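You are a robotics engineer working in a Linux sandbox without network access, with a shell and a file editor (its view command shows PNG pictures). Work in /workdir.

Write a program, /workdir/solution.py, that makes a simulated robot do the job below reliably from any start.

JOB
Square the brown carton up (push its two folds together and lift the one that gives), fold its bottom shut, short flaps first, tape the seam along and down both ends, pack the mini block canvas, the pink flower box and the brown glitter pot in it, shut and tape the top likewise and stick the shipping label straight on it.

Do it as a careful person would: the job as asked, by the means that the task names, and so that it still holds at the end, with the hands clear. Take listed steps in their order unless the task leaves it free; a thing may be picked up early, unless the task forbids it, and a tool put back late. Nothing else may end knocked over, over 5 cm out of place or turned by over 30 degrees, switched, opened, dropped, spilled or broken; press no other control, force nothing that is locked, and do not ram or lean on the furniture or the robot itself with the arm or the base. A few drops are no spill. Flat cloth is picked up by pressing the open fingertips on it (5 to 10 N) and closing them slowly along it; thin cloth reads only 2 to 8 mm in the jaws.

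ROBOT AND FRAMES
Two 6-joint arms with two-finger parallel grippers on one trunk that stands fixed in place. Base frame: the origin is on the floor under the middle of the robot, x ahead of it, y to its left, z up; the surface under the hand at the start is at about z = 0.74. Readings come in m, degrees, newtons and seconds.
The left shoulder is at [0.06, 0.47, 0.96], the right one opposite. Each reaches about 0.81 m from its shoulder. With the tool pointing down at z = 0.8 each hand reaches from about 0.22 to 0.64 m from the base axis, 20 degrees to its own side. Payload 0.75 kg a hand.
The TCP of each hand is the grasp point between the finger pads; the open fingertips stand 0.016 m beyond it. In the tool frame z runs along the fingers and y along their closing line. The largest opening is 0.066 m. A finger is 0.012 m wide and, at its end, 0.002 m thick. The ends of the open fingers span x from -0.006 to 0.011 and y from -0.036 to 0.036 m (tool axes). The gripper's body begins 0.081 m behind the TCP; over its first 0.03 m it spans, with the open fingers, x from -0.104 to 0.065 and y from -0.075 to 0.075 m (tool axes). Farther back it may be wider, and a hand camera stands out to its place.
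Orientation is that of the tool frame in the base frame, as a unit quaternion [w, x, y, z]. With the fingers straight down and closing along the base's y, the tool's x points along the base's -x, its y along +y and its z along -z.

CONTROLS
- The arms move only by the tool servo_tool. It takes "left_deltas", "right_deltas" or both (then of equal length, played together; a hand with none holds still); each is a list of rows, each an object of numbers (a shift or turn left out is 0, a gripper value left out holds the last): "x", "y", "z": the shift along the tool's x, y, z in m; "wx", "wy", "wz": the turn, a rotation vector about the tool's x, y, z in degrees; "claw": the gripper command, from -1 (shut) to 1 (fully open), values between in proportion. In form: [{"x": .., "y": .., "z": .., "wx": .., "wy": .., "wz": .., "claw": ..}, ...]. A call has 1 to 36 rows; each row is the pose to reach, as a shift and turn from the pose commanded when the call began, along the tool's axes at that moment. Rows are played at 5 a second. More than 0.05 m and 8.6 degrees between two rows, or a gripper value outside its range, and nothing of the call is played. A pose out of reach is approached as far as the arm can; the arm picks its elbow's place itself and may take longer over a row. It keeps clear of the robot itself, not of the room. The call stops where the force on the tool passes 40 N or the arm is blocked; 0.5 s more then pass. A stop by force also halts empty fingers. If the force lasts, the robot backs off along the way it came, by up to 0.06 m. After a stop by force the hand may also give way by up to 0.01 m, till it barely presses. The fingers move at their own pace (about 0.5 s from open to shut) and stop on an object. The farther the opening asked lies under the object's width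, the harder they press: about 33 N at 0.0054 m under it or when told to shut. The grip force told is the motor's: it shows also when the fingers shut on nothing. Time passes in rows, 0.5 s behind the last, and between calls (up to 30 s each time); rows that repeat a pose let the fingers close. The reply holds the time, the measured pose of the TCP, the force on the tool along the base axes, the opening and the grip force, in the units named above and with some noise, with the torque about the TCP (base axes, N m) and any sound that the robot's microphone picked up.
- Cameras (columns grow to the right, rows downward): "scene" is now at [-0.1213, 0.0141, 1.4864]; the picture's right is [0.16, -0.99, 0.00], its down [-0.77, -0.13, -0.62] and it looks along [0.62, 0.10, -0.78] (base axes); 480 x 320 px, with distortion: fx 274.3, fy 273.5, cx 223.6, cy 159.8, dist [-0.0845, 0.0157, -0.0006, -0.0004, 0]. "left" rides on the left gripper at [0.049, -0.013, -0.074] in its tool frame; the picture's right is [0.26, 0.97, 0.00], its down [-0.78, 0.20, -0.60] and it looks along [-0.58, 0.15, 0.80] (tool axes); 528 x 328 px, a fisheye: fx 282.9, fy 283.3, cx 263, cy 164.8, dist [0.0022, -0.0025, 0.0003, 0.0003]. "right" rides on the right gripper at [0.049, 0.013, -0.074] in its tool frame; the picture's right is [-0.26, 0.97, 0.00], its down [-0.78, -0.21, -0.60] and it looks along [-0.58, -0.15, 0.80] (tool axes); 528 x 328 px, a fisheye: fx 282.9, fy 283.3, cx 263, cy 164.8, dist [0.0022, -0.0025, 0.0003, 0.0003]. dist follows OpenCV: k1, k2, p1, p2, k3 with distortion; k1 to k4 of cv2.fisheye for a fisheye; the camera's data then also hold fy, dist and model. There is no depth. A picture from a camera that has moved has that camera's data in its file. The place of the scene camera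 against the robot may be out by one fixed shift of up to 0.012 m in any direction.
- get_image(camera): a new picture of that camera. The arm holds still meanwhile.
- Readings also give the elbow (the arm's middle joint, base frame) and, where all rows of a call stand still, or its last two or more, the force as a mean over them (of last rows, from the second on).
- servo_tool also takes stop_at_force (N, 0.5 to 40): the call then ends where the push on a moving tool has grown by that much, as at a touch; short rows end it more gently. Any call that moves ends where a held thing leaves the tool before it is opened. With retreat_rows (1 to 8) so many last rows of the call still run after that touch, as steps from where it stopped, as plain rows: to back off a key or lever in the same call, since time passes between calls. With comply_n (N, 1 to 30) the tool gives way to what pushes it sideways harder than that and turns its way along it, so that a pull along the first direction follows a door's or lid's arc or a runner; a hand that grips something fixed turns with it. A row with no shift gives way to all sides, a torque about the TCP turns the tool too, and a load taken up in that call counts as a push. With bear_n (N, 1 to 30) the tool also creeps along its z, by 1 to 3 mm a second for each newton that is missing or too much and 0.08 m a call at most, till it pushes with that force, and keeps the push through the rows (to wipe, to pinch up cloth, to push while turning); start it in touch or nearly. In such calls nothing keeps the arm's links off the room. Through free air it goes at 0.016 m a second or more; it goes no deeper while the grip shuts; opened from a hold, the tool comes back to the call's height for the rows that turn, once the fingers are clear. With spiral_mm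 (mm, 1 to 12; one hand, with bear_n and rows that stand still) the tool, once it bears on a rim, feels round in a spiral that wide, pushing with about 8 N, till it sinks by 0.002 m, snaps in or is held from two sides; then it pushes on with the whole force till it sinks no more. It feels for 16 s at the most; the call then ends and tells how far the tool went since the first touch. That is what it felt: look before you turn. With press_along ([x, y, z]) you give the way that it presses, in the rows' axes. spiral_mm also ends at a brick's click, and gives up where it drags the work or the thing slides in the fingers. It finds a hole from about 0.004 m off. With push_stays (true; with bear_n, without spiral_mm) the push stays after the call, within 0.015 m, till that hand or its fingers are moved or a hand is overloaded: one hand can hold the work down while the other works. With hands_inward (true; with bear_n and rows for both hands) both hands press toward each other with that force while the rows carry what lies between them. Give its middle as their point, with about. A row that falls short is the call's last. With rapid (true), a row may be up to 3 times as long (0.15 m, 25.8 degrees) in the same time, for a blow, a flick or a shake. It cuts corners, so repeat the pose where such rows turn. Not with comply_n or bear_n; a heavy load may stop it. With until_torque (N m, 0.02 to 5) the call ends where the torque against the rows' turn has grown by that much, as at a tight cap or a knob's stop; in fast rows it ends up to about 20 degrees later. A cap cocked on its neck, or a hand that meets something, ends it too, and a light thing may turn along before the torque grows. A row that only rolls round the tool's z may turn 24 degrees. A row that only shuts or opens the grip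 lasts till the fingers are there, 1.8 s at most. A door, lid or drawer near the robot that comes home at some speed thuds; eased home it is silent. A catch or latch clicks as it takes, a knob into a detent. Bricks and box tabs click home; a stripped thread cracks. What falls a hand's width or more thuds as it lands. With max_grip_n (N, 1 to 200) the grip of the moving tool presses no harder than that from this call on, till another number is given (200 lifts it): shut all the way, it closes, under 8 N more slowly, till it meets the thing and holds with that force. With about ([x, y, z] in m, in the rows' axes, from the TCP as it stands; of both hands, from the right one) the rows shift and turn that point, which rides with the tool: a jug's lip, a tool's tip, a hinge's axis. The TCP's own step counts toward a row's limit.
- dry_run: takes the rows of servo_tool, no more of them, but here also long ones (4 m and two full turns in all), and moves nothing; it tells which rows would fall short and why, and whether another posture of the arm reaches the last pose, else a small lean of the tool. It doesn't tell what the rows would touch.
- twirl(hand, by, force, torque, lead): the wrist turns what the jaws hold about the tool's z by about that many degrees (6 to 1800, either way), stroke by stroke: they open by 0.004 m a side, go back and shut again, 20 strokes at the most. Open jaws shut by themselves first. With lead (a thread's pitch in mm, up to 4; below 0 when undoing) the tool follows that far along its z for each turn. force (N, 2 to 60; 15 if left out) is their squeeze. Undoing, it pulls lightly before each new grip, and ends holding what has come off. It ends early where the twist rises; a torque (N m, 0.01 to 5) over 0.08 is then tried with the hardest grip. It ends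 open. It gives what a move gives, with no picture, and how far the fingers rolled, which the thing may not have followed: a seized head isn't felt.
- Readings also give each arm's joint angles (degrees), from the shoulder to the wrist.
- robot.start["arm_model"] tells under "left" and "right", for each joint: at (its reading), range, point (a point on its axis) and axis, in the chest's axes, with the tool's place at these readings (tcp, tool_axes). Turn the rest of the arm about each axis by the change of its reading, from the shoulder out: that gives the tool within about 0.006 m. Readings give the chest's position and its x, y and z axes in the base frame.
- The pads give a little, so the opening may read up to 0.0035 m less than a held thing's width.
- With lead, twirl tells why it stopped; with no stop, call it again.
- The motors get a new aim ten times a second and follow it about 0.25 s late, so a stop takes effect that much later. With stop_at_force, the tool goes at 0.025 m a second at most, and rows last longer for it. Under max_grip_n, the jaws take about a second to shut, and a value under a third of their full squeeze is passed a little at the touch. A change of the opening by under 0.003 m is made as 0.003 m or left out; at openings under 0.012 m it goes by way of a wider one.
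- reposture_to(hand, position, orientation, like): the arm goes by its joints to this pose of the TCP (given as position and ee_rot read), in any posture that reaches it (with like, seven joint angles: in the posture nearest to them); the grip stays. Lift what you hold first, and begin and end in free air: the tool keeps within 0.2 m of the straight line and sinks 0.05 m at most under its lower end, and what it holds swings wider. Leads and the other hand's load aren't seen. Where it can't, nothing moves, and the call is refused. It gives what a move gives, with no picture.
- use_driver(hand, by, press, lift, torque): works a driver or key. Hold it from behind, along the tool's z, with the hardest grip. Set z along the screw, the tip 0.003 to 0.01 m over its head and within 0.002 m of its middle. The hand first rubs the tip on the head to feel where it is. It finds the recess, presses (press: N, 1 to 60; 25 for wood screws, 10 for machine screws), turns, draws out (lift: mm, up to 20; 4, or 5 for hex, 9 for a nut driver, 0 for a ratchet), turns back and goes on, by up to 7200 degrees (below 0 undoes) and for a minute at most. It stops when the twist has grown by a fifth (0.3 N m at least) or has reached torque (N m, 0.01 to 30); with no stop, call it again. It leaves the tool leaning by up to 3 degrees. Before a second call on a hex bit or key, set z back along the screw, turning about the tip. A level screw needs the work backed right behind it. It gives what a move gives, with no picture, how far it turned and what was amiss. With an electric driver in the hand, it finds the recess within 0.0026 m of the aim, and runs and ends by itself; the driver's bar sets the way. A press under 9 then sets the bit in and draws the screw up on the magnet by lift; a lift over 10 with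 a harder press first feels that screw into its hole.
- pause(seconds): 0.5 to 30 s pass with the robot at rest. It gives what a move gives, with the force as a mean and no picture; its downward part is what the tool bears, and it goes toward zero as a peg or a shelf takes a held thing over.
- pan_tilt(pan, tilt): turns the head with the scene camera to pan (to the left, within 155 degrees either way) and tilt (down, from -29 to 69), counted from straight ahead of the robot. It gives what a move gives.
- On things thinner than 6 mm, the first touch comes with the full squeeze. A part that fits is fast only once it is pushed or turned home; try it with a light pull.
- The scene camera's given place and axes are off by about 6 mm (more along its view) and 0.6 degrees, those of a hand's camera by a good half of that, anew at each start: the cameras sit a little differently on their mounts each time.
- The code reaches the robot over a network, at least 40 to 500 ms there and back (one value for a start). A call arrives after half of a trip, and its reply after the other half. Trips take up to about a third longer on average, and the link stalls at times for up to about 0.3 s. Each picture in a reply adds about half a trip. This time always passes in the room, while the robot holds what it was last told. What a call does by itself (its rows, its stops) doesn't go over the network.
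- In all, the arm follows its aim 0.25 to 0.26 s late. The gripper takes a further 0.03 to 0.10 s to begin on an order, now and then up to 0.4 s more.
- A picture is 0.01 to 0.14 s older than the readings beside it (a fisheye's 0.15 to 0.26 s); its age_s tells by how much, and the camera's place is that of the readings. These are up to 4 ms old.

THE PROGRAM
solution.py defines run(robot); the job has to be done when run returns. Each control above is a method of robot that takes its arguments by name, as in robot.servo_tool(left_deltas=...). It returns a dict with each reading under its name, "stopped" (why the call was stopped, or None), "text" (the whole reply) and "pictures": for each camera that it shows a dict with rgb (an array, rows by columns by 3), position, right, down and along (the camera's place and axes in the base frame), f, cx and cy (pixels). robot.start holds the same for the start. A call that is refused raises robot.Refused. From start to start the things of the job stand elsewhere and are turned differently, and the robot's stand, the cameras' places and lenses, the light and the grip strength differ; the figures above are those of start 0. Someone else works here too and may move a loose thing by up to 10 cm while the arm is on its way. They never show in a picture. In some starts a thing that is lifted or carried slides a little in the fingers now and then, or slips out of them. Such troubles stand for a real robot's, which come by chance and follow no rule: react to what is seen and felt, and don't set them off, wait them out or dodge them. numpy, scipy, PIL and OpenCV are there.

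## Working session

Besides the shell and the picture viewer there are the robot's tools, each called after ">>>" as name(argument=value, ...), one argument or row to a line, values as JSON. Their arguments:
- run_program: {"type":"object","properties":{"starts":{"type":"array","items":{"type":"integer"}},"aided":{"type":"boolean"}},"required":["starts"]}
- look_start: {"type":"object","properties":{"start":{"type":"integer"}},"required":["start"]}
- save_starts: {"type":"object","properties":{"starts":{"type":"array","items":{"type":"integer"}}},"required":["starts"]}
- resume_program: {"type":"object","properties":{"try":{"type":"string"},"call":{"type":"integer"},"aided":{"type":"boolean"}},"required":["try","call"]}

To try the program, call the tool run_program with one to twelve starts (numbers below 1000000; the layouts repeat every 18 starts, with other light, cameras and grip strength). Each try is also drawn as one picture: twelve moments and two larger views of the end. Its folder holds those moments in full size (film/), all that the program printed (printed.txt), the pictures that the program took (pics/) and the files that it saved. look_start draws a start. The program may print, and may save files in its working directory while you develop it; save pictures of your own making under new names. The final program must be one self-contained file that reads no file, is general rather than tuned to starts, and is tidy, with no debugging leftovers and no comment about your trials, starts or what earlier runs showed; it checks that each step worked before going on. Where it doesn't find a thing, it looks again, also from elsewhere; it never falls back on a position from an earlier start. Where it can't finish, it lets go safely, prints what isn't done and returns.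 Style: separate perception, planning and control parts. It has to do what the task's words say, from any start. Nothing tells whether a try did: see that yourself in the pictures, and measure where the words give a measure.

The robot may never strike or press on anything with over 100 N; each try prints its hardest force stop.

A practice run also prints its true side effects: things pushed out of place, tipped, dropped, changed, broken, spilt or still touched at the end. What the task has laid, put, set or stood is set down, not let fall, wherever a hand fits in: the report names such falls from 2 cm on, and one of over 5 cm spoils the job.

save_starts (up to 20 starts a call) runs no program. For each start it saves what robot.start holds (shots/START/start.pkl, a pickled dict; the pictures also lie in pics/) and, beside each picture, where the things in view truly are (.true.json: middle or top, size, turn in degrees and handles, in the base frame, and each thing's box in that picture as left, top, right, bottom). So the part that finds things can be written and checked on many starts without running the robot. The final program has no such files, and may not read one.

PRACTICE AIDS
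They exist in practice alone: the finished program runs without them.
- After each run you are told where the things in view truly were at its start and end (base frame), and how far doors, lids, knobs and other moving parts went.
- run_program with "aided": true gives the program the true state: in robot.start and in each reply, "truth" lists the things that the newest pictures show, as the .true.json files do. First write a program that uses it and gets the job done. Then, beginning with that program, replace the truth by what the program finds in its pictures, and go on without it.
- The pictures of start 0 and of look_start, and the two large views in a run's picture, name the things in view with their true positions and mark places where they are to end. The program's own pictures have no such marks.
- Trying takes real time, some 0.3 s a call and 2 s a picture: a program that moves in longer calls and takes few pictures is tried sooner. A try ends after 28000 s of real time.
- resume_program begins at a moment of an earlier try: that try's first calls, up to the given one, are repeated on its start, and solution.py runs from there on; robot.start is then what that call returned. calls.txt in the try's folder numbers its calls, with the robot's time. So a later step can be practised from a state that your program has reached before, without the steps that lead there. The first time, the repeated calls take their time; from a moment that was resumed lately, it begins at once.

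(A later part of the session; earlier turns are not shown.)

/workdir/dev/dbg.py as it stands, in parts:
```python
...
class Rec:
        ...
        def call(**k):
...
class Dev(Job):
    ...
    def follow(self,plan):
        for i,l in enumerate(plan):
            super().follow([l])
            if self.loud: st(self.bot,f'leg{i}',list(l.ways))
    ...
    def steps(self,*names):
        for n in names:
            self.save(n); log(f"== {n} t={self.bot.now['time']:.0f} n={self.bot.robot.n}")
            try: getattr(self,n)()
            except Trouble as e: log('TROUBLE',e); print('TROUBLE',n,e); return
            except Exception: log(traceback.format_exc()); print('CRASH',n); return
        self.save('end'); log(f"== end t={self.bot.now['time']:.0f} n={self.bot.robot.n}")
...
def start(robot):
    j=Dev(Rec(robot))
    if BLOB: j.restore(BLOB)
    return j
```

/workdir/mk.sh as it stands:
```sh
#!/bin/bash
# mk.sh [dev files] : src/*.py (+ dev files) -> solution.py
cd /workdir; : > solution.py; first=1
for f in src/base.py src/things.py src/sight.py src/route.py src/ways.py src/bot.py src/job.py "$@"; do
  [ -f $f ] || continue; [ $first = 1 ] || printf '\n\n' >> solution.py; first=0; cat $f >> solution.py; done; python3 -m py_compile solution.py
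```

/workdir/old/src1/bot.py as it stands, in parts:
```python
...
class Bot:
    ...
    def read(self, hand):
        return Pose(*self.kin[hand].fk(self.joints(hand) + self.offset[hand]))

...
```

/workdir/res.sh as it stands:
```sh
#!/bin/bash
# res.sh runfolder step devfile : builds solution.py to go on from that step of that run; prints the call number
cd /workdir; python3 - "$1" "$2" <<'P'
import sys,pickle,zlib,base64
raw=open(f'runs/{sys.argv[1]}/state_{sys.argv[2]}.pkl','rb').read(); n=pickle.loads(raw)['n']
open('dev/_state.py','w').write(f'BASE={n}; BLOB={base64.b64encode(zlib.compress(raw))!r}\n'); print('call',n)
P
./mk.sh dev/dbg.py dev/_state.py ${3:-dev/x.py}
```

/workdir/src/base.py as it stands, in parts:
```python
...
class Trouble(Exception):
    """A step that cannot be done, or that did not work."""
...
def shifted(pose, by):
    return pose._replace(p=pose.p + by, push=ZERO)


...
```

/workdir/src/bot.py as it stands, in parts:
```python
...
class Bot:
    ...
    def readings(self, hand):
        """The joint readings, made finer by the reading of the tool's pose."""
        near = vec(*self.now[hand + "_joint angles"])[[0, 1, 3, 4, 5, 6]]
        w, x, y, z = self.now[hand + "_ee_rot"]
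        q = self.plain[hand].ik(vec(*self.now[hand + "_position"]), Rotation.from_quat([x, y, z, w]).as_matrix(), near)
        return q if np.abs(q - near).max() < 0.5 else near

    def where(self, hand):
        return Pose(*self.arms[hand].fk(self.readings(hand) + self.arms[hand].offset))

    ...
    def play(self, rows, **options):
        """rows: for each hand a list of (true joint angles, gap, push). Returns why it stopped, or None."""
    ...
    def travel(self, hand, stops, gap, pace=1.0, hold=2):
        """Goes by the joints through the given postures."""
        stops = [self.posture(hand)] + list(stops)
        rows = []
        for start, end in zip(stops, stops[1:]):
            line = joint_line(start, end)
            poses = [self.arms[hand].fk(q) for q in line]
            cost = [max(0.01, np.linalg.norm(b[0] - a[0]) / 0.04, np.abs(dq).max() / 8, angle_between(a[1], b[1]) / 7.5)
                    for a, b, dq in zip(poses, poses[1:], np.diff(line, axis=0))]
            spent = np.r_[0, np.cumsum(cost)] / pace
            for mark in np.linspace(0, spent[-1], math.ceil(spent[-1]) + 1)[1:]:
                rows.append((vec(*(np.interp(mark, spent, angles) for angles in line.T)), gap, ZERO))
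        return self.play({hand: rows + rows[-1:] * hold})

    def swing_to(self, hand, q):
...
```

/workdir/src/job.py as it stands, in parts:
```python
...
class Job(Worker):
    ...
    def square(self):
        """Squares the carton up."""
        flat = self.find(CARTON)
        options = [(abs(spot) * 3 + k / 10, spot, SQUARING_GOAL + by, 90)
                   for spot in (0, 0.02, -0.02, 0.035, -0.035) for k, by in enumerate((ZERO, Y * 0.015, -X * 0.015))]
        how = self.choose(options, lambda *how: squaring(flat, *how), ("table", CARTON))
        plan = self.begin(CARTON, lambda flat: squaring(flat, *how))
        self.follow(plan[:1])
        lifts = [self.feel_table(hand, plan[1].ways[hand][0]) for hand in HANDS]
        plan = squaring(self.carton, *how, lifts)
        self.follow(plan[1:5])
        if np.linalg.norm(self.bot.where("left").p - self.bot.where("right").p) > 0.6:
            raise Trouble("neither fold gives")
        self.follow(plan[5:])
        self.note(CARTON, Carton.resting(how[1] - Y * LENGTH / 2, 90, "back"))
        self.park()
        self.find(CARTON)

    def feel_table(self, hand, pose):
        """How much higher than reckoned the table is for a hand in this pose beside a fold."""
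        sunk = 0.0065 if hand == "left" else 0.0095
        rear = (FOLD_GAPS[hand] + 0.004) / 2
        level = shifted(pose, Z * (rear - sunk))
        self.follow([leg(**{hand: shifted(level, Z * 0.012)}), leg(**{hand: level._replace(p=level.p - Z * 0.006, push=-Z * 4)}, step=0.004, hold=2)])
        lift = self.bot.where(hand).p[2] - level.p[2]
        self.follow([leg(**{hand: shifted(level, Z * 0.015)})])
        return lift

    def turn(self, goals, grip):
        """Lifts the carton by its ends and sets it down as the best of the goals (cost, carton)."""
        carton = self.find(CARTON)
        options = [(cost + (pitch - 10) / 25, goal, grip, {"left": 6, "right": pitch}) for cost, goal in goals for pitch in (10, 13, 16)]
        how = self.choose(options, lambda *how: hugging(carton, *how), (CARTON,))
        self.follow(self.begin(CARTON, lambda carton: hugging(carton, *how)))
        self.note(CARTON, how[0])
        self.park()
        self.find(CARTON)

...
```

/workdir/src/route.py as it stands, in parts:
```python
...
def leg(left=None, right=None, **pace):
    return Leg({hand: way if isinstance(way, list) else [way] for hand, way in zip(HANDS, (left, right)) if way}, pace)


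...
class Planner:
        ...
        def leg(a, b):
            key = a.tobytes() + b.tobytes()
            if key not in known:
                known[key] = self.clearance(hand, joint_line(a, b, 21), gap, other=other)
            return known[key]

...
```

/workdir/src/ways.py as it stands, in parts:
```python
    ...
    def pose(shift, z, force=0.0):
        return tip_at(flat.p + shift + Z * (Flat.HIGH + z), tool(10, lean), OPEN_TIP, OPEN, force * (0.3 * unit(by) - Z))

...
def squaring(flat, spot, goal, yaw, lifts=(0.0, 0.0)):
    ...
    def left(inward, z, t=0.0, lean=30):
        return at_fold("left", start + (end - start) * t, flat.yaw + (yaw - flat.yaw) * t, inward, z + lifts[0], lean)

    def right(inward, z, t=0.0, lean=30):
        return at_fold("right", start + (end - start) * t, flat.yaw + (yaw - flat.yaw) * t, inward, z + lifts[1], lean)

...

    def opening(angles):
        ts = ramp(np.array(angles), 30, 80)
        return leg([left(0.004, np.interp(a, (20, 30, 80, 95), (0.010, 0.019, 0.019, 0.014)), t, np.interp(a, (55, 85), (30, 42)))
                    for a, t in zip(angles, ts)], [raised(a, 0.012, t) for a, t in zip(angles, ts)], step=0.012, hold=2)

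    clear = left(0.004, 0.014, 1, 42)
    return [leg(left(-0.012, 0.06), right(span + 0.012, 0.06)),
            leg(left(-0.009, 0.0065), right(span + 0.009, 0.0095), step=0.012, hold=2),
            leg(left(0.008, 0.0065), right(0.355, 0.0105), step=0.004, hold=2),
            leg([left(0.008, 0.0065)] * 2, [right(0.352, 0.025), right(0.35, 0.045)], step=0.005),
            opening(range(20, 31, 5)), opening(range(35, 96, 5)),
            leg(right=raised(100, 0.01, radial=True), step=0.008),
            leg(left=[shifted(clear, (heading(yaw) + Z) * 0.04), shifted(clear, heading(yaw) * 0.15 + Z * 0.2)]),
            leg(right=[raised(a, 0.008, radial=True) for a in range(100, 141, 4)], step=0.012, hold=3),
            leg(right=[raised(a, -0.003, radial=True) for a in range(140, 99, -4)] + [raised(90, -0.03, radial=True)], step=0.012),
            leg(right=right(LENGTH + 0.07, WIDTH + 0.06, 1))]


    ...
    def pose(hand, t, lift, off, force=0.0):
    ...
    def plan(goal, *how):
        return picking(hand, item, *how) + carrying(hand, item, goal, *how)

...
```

```bash
cd /workdir; cut -c1-200 runs/073_start9/log.txt | tail -12; echo; cut -c1-200 runs/073_start12/log.txt | grep -v "see n=[0-9]* \(carton\|anvas\|er box\|er pot\) .* s0.[5-9]" | tail -24
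```

```text
== square t=93 n=53
   see n=54 carton [ 0.438 -0.17 ] 90 s0.93 err[ 3. -0.  0.] 0
   choose 1.0 [0.035, array([ 0.4 , -0.06,  0.74]), 90] 0s
   see n=55 carton [ 0.438 -0.17 ] 90 s0.93 err[ 3. -0.  0.] 0
   see n=58 carton [ 0.438 -0.17 ] 90 s0.89 err[ 3. -0.  0.] 0
   [leg0] t=108 n=59 | l [0.402 0.043 0.806] e[-3.  0. -3.] r0.3 F[-7.  8.  4.] g0.0046 | r [ 0.403 -0.386  0.807] e[-2.  2.  0.] r0.3 F[-7. -1.  4.] g0.0158 
   [leg0] t=109 n=60 | l [0.402 0.041 0.763] e[-3.  2. -4.] r0.5 F[-7.  7.  5.] g0.0046 
   [leg1] t=111 n=61 | l [0.403 0.04  0.756] e[-1.  1.  8.] r0.3 F[-17.  21.  29.] g0.0048 
   [leg0] t=112 n=62 | l [0.402 0.04  0.765] e[-3.  1. -5.] r0.4 F[ 5. -5. -7.] g0.0046 
   [leg0] t=113 n=63 | r [ 0.402 -0.384  0.769] e[-3.  0.  0.] r0.3 F[-2.  0.  5.] g0.0158 
   !! call 64 STOP stopped in row 7 (right hand): the force on the tool passed its limit at 41 N (the readings are from after the
TROUBLE a hand was stopped (stopped in row 7 (right hand): the force on the tool passed its limit at 41 N (the readings are from after the stop); the commanded pose is now the measured one)

== look_round t=0 n=0
   see n=5 eaflet [ 0.716 -0.254] -1 s0.61
   see n=47 eaflet [ 0.726 -0.248] -1 s0.61
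   see n=47 pe gun [ 0.525 -0.55 ] 24 s0.69 err[1. 3. 0.] 0
   see n=47  label [0.627 0.062] 15 s0.82 err[0. 4. 0.] 1
   see n=47 canvas [ 0.369 -0.047] -95 s0.60 err[-1.  2.  0.] -0
== make_room t=73 n=47
   see n=49 canvas [ 0.369 -0.047] -96 s0.60 err[-1.  2.  0.] -1
   see n=54 er pot* [0.516 0.003] 0 s0.86 err[-1.  5.  0.] 0
   see n=65 canvas [ 0.369 -0.047] -96 s0.59 err[-1.  2.  0.] -1
   see n=68 canvas [ 0.369 -0.047] -96 s0.60 err[-1.  2.  0.] -1
   see n=70 canvas* [ 0.37  -0.047] -95 s0.66 err[0. 2. 0.] 0
   see n=81 canvas [0.338 0.282] -19 s0.70 err[-2.  4.  0.] 1
   choose 1.0 [0] 0s
   see n=92 canvas [0.338 0.282] -19 s0.70 err[-2.  4.  0.] 1
   choose 1.0 [0] 0s
   see n=103 canvas [0.338 0.282] -19 s0.71 err[-2.  4.  0.] 1
== end t=159 n=105
== square t=159 n=105
   choose 0.83 [0, array([ 0.4 , -0.06,  0.74]), 90] 0s
   [leg0] t=166 n=111 | l [0.447 0.012 0.806] e[-3. -2. -3.] r0.3 F[ 1. -1. -2.] g0.0044 | r [ 0.355 -0.407  0.806] e[-1. -1. -2.] r0.5 F[-7.  1.  2.] g0.0156 
   [leg0] t=167 n=112 | l [0.447 0.012 0.764] e[-2. -0. -2.] r0.5 F[-12.  11.   5.] g0.0044 
   !! call 113 STOP stopped in row 7 (left hand): the force on the tool passed its limit at 40 N (the readings are from after the 
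TROUBLE a hand was stopped (stopped in row 7 (left hand): the force on the tool passed its limit at 40 N (the readings are from after the stop); the commanded pose is now the measured one)
```

```bash
cd /workdir
python3 - <<'E'
s=open('src/bot.py').read()
s=s.replace('''        return self.play({hand: rows + rows[-1:] * hold})
''','''        why = self.play({hand: rows + rows[-1:] * hold})
        miss = self.readings(hand) - self.goal[hand]
        if not why and np.abs(miss).max() < 3:  # in free air a miss shows that the command is not quite the one reckoned
            self.command[hand] = self.command[hand] + 0.3 * miss
        return why
''')
open('src/bot.py','w').write(s)
s=open('src/job.py').read()
a=s.index('    def feel_table'); b=s.index('    def turn(')
s=s[:a]+'''    def feel_table(self, hand, pose):
        """How much higher than reckoned the table is for a hand that should just touch it in this pose."""
        self.follow([leg(**{hand: shifted(pose, Z * 0.01)}, step=0.012, hold=2)])
        force = self.bot.now[hand + "_ft_force"][2]
        for z in np.arange(0.006, -0.012, -0.002):
            self.follow([leg(**{hand: shifted(pose, Z * z)}, hold=1)])
            if self.bot.now[hand + "_ft_force"][2] > max(force, 3) + 7:
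                lift = self.bot.where(hand).p[2] - pose.p[2]
                self.follow([leg(**{hand: shifted(pose, Z * (lift + 0.0005))})])
                return lift
        raise Trouble(f"the {hand} hand does not feel the table")

'''+s[b:]
s=s.replace('''        self.follow(plan[1:5])
''','''        self.follow(plan[2:5])
''')
open('src/job.py','w').write(s)
s=open('src/ways.py').read()
s=s.replace('''            leg(left(-0.009, 0.0065), right(span + 0.009, 0.0095), step=0.012, hold=2),
            leg(left(0.008, 0.0065), right(0.355, 0.0105), step=0.004, hold=2),
            leg([left(0.008, 0.0065)] * 2,''','''            leg(left(-0.009, 0.0045), right(span + 0.009, 0.00975), step=0.012, hold=2),
            leg(left(0.008, 0.005), right(0.355, 0.0102), step=0.004, hold=2),
            leg([left(0.008, 0.005)] * 2,''')
open('src/ways.py','w').write(s)
E
cat > dev/x.py <<'E'
def run(robot):
    j=start(robot); j.steps('look_round','make_room'); j.loud=True; j.steps('square','stand_bottom_up')
E
./mk.sh dev/dbg.py dev/x.py
```

```text
(no output)
```

>>> run_program(
  starts=[9],
  aided=true,
)

```text
start 9: the program ran to its end; ended at 136 s after 77 calls; force stops 0; side effects: order carton right is still touched; order carton back is still touched; order carton left is still touched; picture: runs/074_start9/film.png
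truly, at the start (base frame, m): brown carton middle [0.435, -0.09, 0.742], turned -90.0 degrees; mini block canvas middle [0.35, 0.1, 0.757], turned -87.0 degrees; brown carton inside top [0.385, -0.09, 0.823], turned -90.0 degrees; pink flower box middle [0.408, 0.21, 0.757], turned -159.0 degrees; brown glitter pot middle [0.517, 0.065, 0.76], turned 143.0 degrees; shipping label middle [0.545, 0.175, 0.815], turned -90.0 degrees; label feeder middle [0.571, 0.175, 0.777], turned -90.0 degrees; brown carton left bottom flap middle [0.343, -0.06, 0.748], turned to 0.0 degrees (shut 90.0, open 0.0); brown carton back bottom flap middle [0.339, -0.25, 0.751], turned to 0.0 degrees (shut 90.0, open 0.0); brown carton front bottom flap middle [0.339, -0.09, 0.742], turned to 0.0 degrees (shut 90.0, open 0.0); brown carton left wall middle [0.435, -0.06, 0.748], turned to 2.0 degrees (shut 90.0, open 0.0); brown carton back wall middle [0.435, -0.25, 0.751], turned to 178.0 degrees (shut 90.0, open 0.0); brown carton left top flap middle [0.527, -0.06, 0.748], turned to 0.0 degrees (shut 90.0, open 0.0); brown carton front top flap middle [0.531, -0.09, 0.742], turned to 0.0 degrees (shut 90.0, open 0.0); brown carton back top flap middle [0.531, -0.25, 0.751], turned to 0.0 degrees (shut 90.0, open 0.0)
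truly, at the end (base frame, m): brown carton middle [0.433, -0.122, 0.788], turned -92.0 degrees; mini block canvas middle [0.35, 0.1, 0.757], turned -87.0 degrees; brown carton inside top [0.386, -0.085, 0.863], turned -92.0 degrees; pink flower box middle [0.408, 0.21, 0.757], turned -159.0 degrees; brown glitter pot middle [0.517, 0.065, 0.76], turned 143.0 degrees; shipping label middle [0.545, 0.175, 0.815], turned -90.0 degrees; brown carton right wall middle [0.425, -0.294, 0.87], turned to 2.0 degrees (shut 90.0, open 0.0); brown carton left wall middle [0.434, -0.092, 0.782], turned to 2.0 degrees (shut 90.0, open 0.0); brown carton right bottom flap middle [0.333, -0.289, 0.871], turned to -0.0 degrees (shut 90.0, open 0.0); brown carton back wall middle [0.427, -0.263, 0.863], turned to 178.0 degrees (shut 90.0, open 0.0); brown carton left bottom flap middle [0.342, -0.087, 0.783], turned to 0.0 degrees (shut 90.0, open 0.0); brown carton back bottom flap middle [0.331, -0.258, 0.865], turned to 0.0 degrees (shut 90.0, open 0.0); brown carton front bottom flap middle [0.337, -0.117, 0.79], turned to -0.0 degrees (shut 90.0, open 0.0); brown carton right top flap middle [0.518, -0.298, 0.868], turned to -0.0 degrees (shut 90.0, open 0.0); brown carton left top flap middle [0.526, -0.096, 0.78], turned to -0.0 degrees (shut 90.0, open 0.0); brown carton back top flap middle [0.523, -0.268, 0.862], turned to 0.0 degrees (shut 90.0, open 0.0)
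truly, parts that move: brown carton left bottom flap turns from 90 (shut) to 0 (open) degrees: 0 at the start, 0 to 0 on the way, 0 at the end; brown carton back bottom flap turns from 90 (shut) to 0 (open) degrees: 0 at the start, 0 to 0 on the way, 0 at the end; brown carton front bottom flap turns from 90 (shut) to 0 (open) degrees: 0 at the start, 0 to 0 on the way, -0 at the end; brown carton left wall turns from 90 (shut) to 0 (open) degrees: 2 at the start, 2 to 2 on the way, 2 at the end; brown carton back wall turns from 90 (shut) to 0 (open) degrees: 178 at the start, 178 to 178 on the way, 178 at the end; brown carton left top flap turns from 90 (shut) to 0 (open) degrees: 0 at the start, 0 to 0 on the way, -0 at the end; brown carton front top flap turns from 90 (shut) to 0 (open) degrees: 0 at the start, 0 to 0.2 on the way, 0.2 at the end; brown carton back top flap turns from 90 (shut) to 0 (open) degrees: 0 at the start, 0 to 0 on the way, 0 at the end
TROUBLE square a hand was stopped (stopped in row 14 (right hand): the arm was blocked; the commanded pose is now the measured one)
```

```bash
cd /workdir; sed -n '/== square/,$p' runs/074_start9/log.txt | cut -c1-190
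```

```text
== square t=93 n=53
   see n=54 carton [ 0.438 -0.17 ] 90 s0.93 err[ 3. -0.  0.] 0
   choose 0.89 [0.035, array([ 0.4 , -0.06,  0.74]), 90] 0s
   see n=55 carton [ 0.438 -0.17 ] 90 s0.93 err[ 3. -0.  0.] 0
   see n=58 carton [ 0.438 -0.17 ] 90 s0.90 err[ 3. -0.  0.] 0
   [leg0] t=107 n=59 | l [0.403 0.042 0.809] e[-1. -1. -1.] r0.1 F[-5.  6.  3.] g0.0046 | r [ 0.405 -0.385  0.809] e[0. 3. 2.] r0.2 F[-7. -1.  4.] g0.0158 
   [leg0] t=109 n=60 | l [0.403 0.04  0.762] e[-2.  1. -3.] r0.4 F[-7.  7.  5.] g0.0046 
   [leg0] t=110 n=61 | l [0.403 0.04  0.758] e[-1.  0. -2.] r0.4 F[-6.  8.  5.] g0.0046 
   [leg0] t=112 n=62 | l [0.403 0.039 0.758] e[-1. -0. -1.] r0.3 F[-5.  7.  5.] g0.0046 
   [leg0] t=113 n=63 | l [0.403 0.039 0.757] e[-1. -0.  0.] r0.3 F[-6.  6.  6.] g0.0048 
   [leg0] t=114 n=64 | l [0.403 0.039 0.757] e[-1. -1.  2.] r0.2 F[-7. 11. 11.] g0.0048 
   [leg0] t=115 n=65 | l [0.405 0.038 0.756] e[ 0. -2.  4.] r0.5 F[-10.  12.  15.] g0.0046 
   [leg0] t=116 n=66 | l [0.404 0.038 0.757] e[ 0. -1. -0.] r0.4 F[ 3. -4. -8.] g0.0046 
   [leg0] t=118 n=67 | r [ 0.405 -0.382  0.769] e[-1.  2.  2.] r0.4 F[-6.  1.  3.] g0.0158 
   [leg0] t=119 n=68 | r [ 0.405 -0.381  0.765] e[-0.  3.  2.] r0.4 F[-7.  1.  5.] g0.0158 
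   [leg0] t=120 n=69 | r [ 0.405 -0.381  0.763] e[-0.  3.  2.] r0.5 F[-6.  1.  4.] g0.0158 
   [leg0] t=121 n=70 | r [ 0.405 -0.382  0.76 ] e[-0.  3.  1.] r0.6 F[-5.  1.  5.] g0.0158 
   [leg0] t=122 n=71 | r [ 0.405 -0.382  0.758] e[-1.  3.  1.] r0.6 F[-6. -1.  8.] g0.0156 
   [leg0] t=123 n=72 | r [ 0.405 -0.382  0.758] e[-1.  3.  3.] r0.5 F[-7. -0. 10.] g0.0153 
   [leg0] t=124 n=73 | r [ 0.406 -0.382  0.76 ] e[0. 3. 2.] r0.6 F[ 5. -0. -6.] g0.0158 
   [leg0] t=127 n=74 | l [0.409 0.03  0.756] e[ 5.  8. -1.] r0.6 F[-11.  16.   9.] g0.0039 | r [ 0.41  -0.362  0.761] e[  5. -12.   2.] r1.1 F[ 2. -8. -3.] g0.0165 
   [leg1] t=130 n=75 | l [0.409 0.031 0.756] e[ 5.  8. -1.] r0.6 F[-11.  17.   9.] g0.0034 | r [ 0.41  -0.36   0.793] e[  5. -14.  -0.] r1.6 F[ 4. -8. -7.] g0.0166 
   [leg2] t=132 n=76 | l [0.411 0.037 0.766] e[ 7. 10. -5.] r1.1 F[  9.  -6. -10.] g0.0039 | r [ 0.407 -0.35   0.831] e[ 2. -8.  2.] r0.8 F[ 0. -5. -6.] g0.0139 
   !! call 77 STOP stopped in row 14 (right hand): the arm was blocked; the commanded pose is now the measured one
TROUBLE a hand was stopped (stopped in row 14 (right hand): the arm was blocked; the commanded pose is now the measured one)
```

```bash
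cd /workdir && wc -l src/*.py dev/*.py && cat src/base.py
```

```text
  261 src/base.py
  172 src/bot.py
  260 src/job.py
  162 src/route.py
  259 src/sight.py
  245 src/things.py
  305 src/ways.py
   32 dev/collect.py
   99 dev/dbg.py
    2 dev/x.py
 1797 total
"""Erects a carton, tapes its bottom, packs three things, tapes its top and labels it."""
import copy
import itertools
import math
from collections import namedtuple

import cv2
import numpy as np
from scipy.optimize import least_squares
from scipy.spatial.distance import cdist
from scipy.spatial.transform import Rotation

# ======================================================================================
# Geometry
# ======================================================================================

HANDS = ("left", "right")
OTHER = {"left": "right", "right": "left"}
SIDE = {"left": 1.0, "right": -1.0}
X, Y, Z = np.eye(3)
ZERO = np.zeros(3)
TABLE = 0.74
OPEN = 0.066

# A hand's place and axes, the gap between its fingers (None: as it is) and the force that it exerts.
Pose = namedtuple("Pose", "p R gap push", defaults=(None, ZERO))


class Trouble(Exception):
    """A step that cannot be done, or that did not work."""


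def vec(*values):
    return np.array(values, float)


def unit(v):
    v = np.asarray(v, float)
    return v / (np.linalg.norm(v, axis=-1, keepdims=True) + 1e-12)


def sin(deg):
    return math.sin(math.radians(deg))


def cos(deg):
    return math.cos(math.radians(deg))


def wrap(deg, period=360.0):
    return (deg + period / 2) % period - period / 2


def heading(deg):
    return vec(cos(deg), sin(deg), 0)


def bearing(v):
    return math.degrees(math.atan2(v[1], v[0]))


def at_height(p, z):
    return vec(p[0], p[1], z)


def apart(p, q):
    """The distance between two points as seen from above."""
    return math.hypot(p[0] - q[0], p[1] - q[1])


def from_rotvec(w):
    return cv2.Rodrigues(np.asarray(w, float))[0]


def rotvec(R):
    return Rotation.from_matrix(R).as_rotvec()


def rot(axis, deg):
    return from_rotvec(axis * (math.radians(deg) / math.sqrt(axis @ axis)))


def angle_between(A, B):
    return math.degrees(math.acos(np.clip(((A * B).sum() - 1) / 2, -1, 1)))


def tool(yaw, lean=0.0, roll=0.0):
    """Fingers leaning from straight down towards the heading yaw, rolled about themselves."""
    return rot(Z, yaw) @ rot(Y, -lean) @ np.diag([-1.0, 1.0, -1.0]) @ rot(Z, roll)


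def tip_at(p, R, tip, gap=None, push=ZERO):
    """The pose that brings a point of the hand (tool axes) to p."""
    return Pose(p - R @ vec(*tip), R, gap, push)


def shifted(pose, by):
    return pose._replace(p=pose.p + by, push=ZERO)


def pieces(a, b, step, turn):
    """Into how many steps the way between two poses has to be split."""
    return max(1, math.ceil(max(np.linalg.norm(b[0] - a[0]) / step, angle_between(a[1], b[1]) / turn) - 0.01))


def between(a, b, t):
    return a[0] + (b[0] - a[0]) * t, a[1] @ from_rotvec(rotvec(a[1].T @ b[1]) * t)


class Block(namedtuple("Block", "centre axes half")):
    """A box: its middle, its axes as columns and half of its size along them."""

    @classmethod
    def spanning(cls, low, high):
        low, high = vec(*low), vec(*high)
        return cls((low + high) / 2, np.eye(3), (high - low) / 2)

    def placed(self, p, R):
        return Block(p + R @ self.centre, R @ self.axes, self.half)

    def points(self, spacing=1.0):
        """Points all over its surface; its corners alone if the spacing is wide."""
        grid = np.array(list(itertools.product(*(np.linspace(-1, 1, math.ceil(2 * h / spacing) + 1) for h in self.half))))
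        return self.centre + grid[np.abs(grid).max(1) == 1] * self.half @ self.axes.T

    def distance(self, points):
        d = np.abs((points - self.centre) @ self.axes) - self.half
        return np.linalg.norm(np.maximum(d, 0), axis=-1) + np.minimum(d.max(-1), 0)


class Arm:
    """Kinematics of one arm; its joints are waist, shoulder, elbow, forearm roll, wrist bend and wrist roll."""
    UPPER, FORE, HAND = vec(0.05955, 0, 0.3), 0.3, 0.1998
    LOW = vec(-175, -104, 2, -175, -105, -175)
    HIGH = vec(175, 70, 178, 175, 126, 175)
    TOOL = np.array([[0, 0, 1.0], [0, 1, 0], [-1, 0, 0]])

    def __init__(self, hand, error=np.zeros(15)):
        """error: true joint angles less their readings, the shoulder's shift, and the camera's shift and turn."""
        self.hand, self.side = hand, SIDE[hand]
        self.shoulder = vec(0.06, 0.47 * self.side, 0.96) + error[6:9]
        self.offset, self.mount = error[:6], error[9:]

    def chain(self, q):
        """The tool's place and axes, and a point and an axis for each joint."""
        s = self.side
        R0 = rot(Z, -s * q[0])
        R1 = R0 @ rot(Y, q[1])
        elbow = self.shoulder + R1 @ self.UPPER
        R2 = R1 @ rot(Y, q[2] - 90)
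        wrist = elbow + R2[:, 0] * self.FORE
        R3 = R2 @ rot(X, -s * q[3])
        R4 = R3 @ rot(Y, q[4])
        R5 = R4 @ rot(X, -s * q[5])
        axes = [-s * Z, R0[:, 1], R0[:, 1], -s * R2[:, 0], R3[:, 1], -s * R4[:, 0]]
        points = [self.shoulder, self.shoulder, elbow, wrist, wrist, wrist]
        return wrist + R5[:, 0] * self.HAND, R5 @ self.TOOL, np.array(points), np.array(axes)

    def fk(self, q):
        return self.chain(q)[:2]

    def ik(self, p, R, near=None):
        """Joint angles for a pose; beyond its reach the elbow comes out as overstretched."""
        s = self.side
        w = p - R[:, 2] * self.HAND - self.shoulder
        r, d, a = math.hypot(w[0], w[1]), np.linalg.norm(w), np.linalg.norm(self.UPPER)
        crank = math.degrees(math.atan2(self.UPPER[0], self.UPPER[2]))
        c1 = (a * a + d * d - self.FORE ** 2) / (2 * a * d)
        c2 = (d * d - a * a - self.FORE ** 2) / (2 * a * self.FORE)
        q0 = -s * bearing(w)
        q1 = math.degrees(math.atan2(r, w[2]) - math.acos(min(c1, 1))) - crank
        q2 = math.degrees(math.acos(np.clip(c2, -1, 1))) + crank - 200 * max(0.0, c2 - 1)
        M = (rot(Z, -s * q0) @ rot(Y, q1 + q2 - 90)).T @ R @ self.TOOL.T
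        bend = math.degrees(math.acos(np.clip(M[0, 0], -1, 1)))
        q3, q5 = -s * bearing((-M[2, 0], M[1, 0])), -s * bearing((M[0, 2], M[0, 1]))
        q = vec(q0, q1, q2, wrap(q3), bend, wrap(q5))
        options = [q, self.flipped(q)]
        if near is None:
            return min(options, key=lambda o: abs(o[3]))
        for o in options:
            o[[3, 5]] = near[[3, 5]] + wrap(o[[3, 5]] - near[[3, 5]])
        return min(options, key=lambda o: np.abs(o - near).sum())

    @staticmethod
    def flipped(q):
        """The other posture of the wrist for the same pose."""
        return vec(*q[:3], wrap(q[3] + 180), -q[4], wrap(q[5] + 180))

    def margin(self, q):
        """By how many degrees true joint angles stay inside their ranges and short of a stretched elbow."""
        read = q - self.offset
        return min((read - self.LOW).min(), (self.HIGH - read).min(), q[2] - 20)

    def weight(self, q):
        """The torque of the arm's own weight on each joint."""
        p, _, points, axes = self.chain(q)
        links = [(0.8, points[1] + points[2], 2), (0.7, points[2] + points[3], 4), (0.9, points[3] + p, 5)]
        return sum((np.cross(ends / 2 - points, -9.81 * mass * Z) * axes).sum(1) * (np.arange(6) < n)
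                   for mass, ends, n in links)


class View:
    """One picture with its lens and place; from a hand camera also with the arm's joint readings."""

    def __init__(self, picture, joints=None):
        self.rgb = np.asarray(picture["rgb"])
        self.joints = joints
        self.p = vec(*picture["position"])
        u, _, vt = np.linalg.svd(np.column_stack([picture["right"], picture["down"], picture["along"]]))
        self.R = u @ vt
        self.f = vec(picture["f"], picture.get("fy", picture["f"]))
        self.c = vec(picture["cx"], picture["cy"])
        self.dist = vec(*picture.get("dist", np.zeros(5)))
        self.fisheye = picture.get("model") == "fisheye"

    def placed(self, p, R):
        view = copy.copy(self)
        view.p, view.R = p, R
        return view

    def moved(self, x):
        """The same picture with the camera shifted by x[:3] and turned by x[3:] (base axes)."""
        return self.placed(self.p + x[:3], from_rotvec(x[3:]) @ self.R)

    def in_hand(self, arm):
        """The same picture from a hand camera, placed in the tool's frame."""
        p, R = Arm(arm.hand).fk(self.joints)
        return self.placed(R.T @ (self.p - p), R.T @ self.R).moved(arm.mount)

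    def on_arm(self, arm):
        """The same picture from a hand camera, placed where the arm truly holds it."""
        view, (p, R) = self.in_hand(arm), arm.fk(self.joints + arm.offset)
        return self.placed(p + R @ view.p, R @ view.R)

    def project(self, points):
        points = np.asarray(points, float)
        c = (points.reshape(-1, 3) - self.p) @ self.R
        k = self.dist
        if self.fisheye:
            r = np.hypot(c[:, 0], c[:, 1]) + 1e-12
            t = np.arctan2(r, c[:, 2])
            t2 = np.minimum(t * t, 2.5)
            xy = c[:, :2] * (t * (1 + t2 * (k[0] + t2 * (k[1] + t2 * (k[2] + t2 * k[3])))) / r)[:, None]
        else:
            x, y = (c[:, :2] / np.maximum(c[:, 2:], 1e-3)).T
            r2 = np.minimum(x * x + y * y, 2.5)
            g = 1 + r2 * (k[0] + r2 * (k[1] + r2 * k[4]))
            xy = np.column_stack([x * g + 2 * k[2] * x * y + k[3] * (r2 + 2 * x * x),
                                  y * g + k[2] * (r2 + 2 * y * y) + 2 * k[3] * x * y])
        return (xy * self.f + self.c).reshape(points.shape[:-1] + (2,))

    def rays(self, uv):
        uv = np.asarray(uv, float)
        K = np.array([[self.f[0], 0, self.c[0]], [0, self.f[1], self.c[1]], [0, 0, 1]])
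        undo = cv2.fisheye.undistortPoints if self.fisheye else cv2.undistortPoints
        xy = undo(uv.reshape(-1, 1, 2), K, self.dist).reshape(-1, 2)
        return unit(np.column_stack([xy, np.ones(len(xy))]) @ self.R.T).reshape(uv.shape[:-1] + (3,))

    def on_level(self, uv, z):
        d = self.rays(uv)
        return self.p + d * ((z - self.p[2]) / d[..., 2])[..., None]
```

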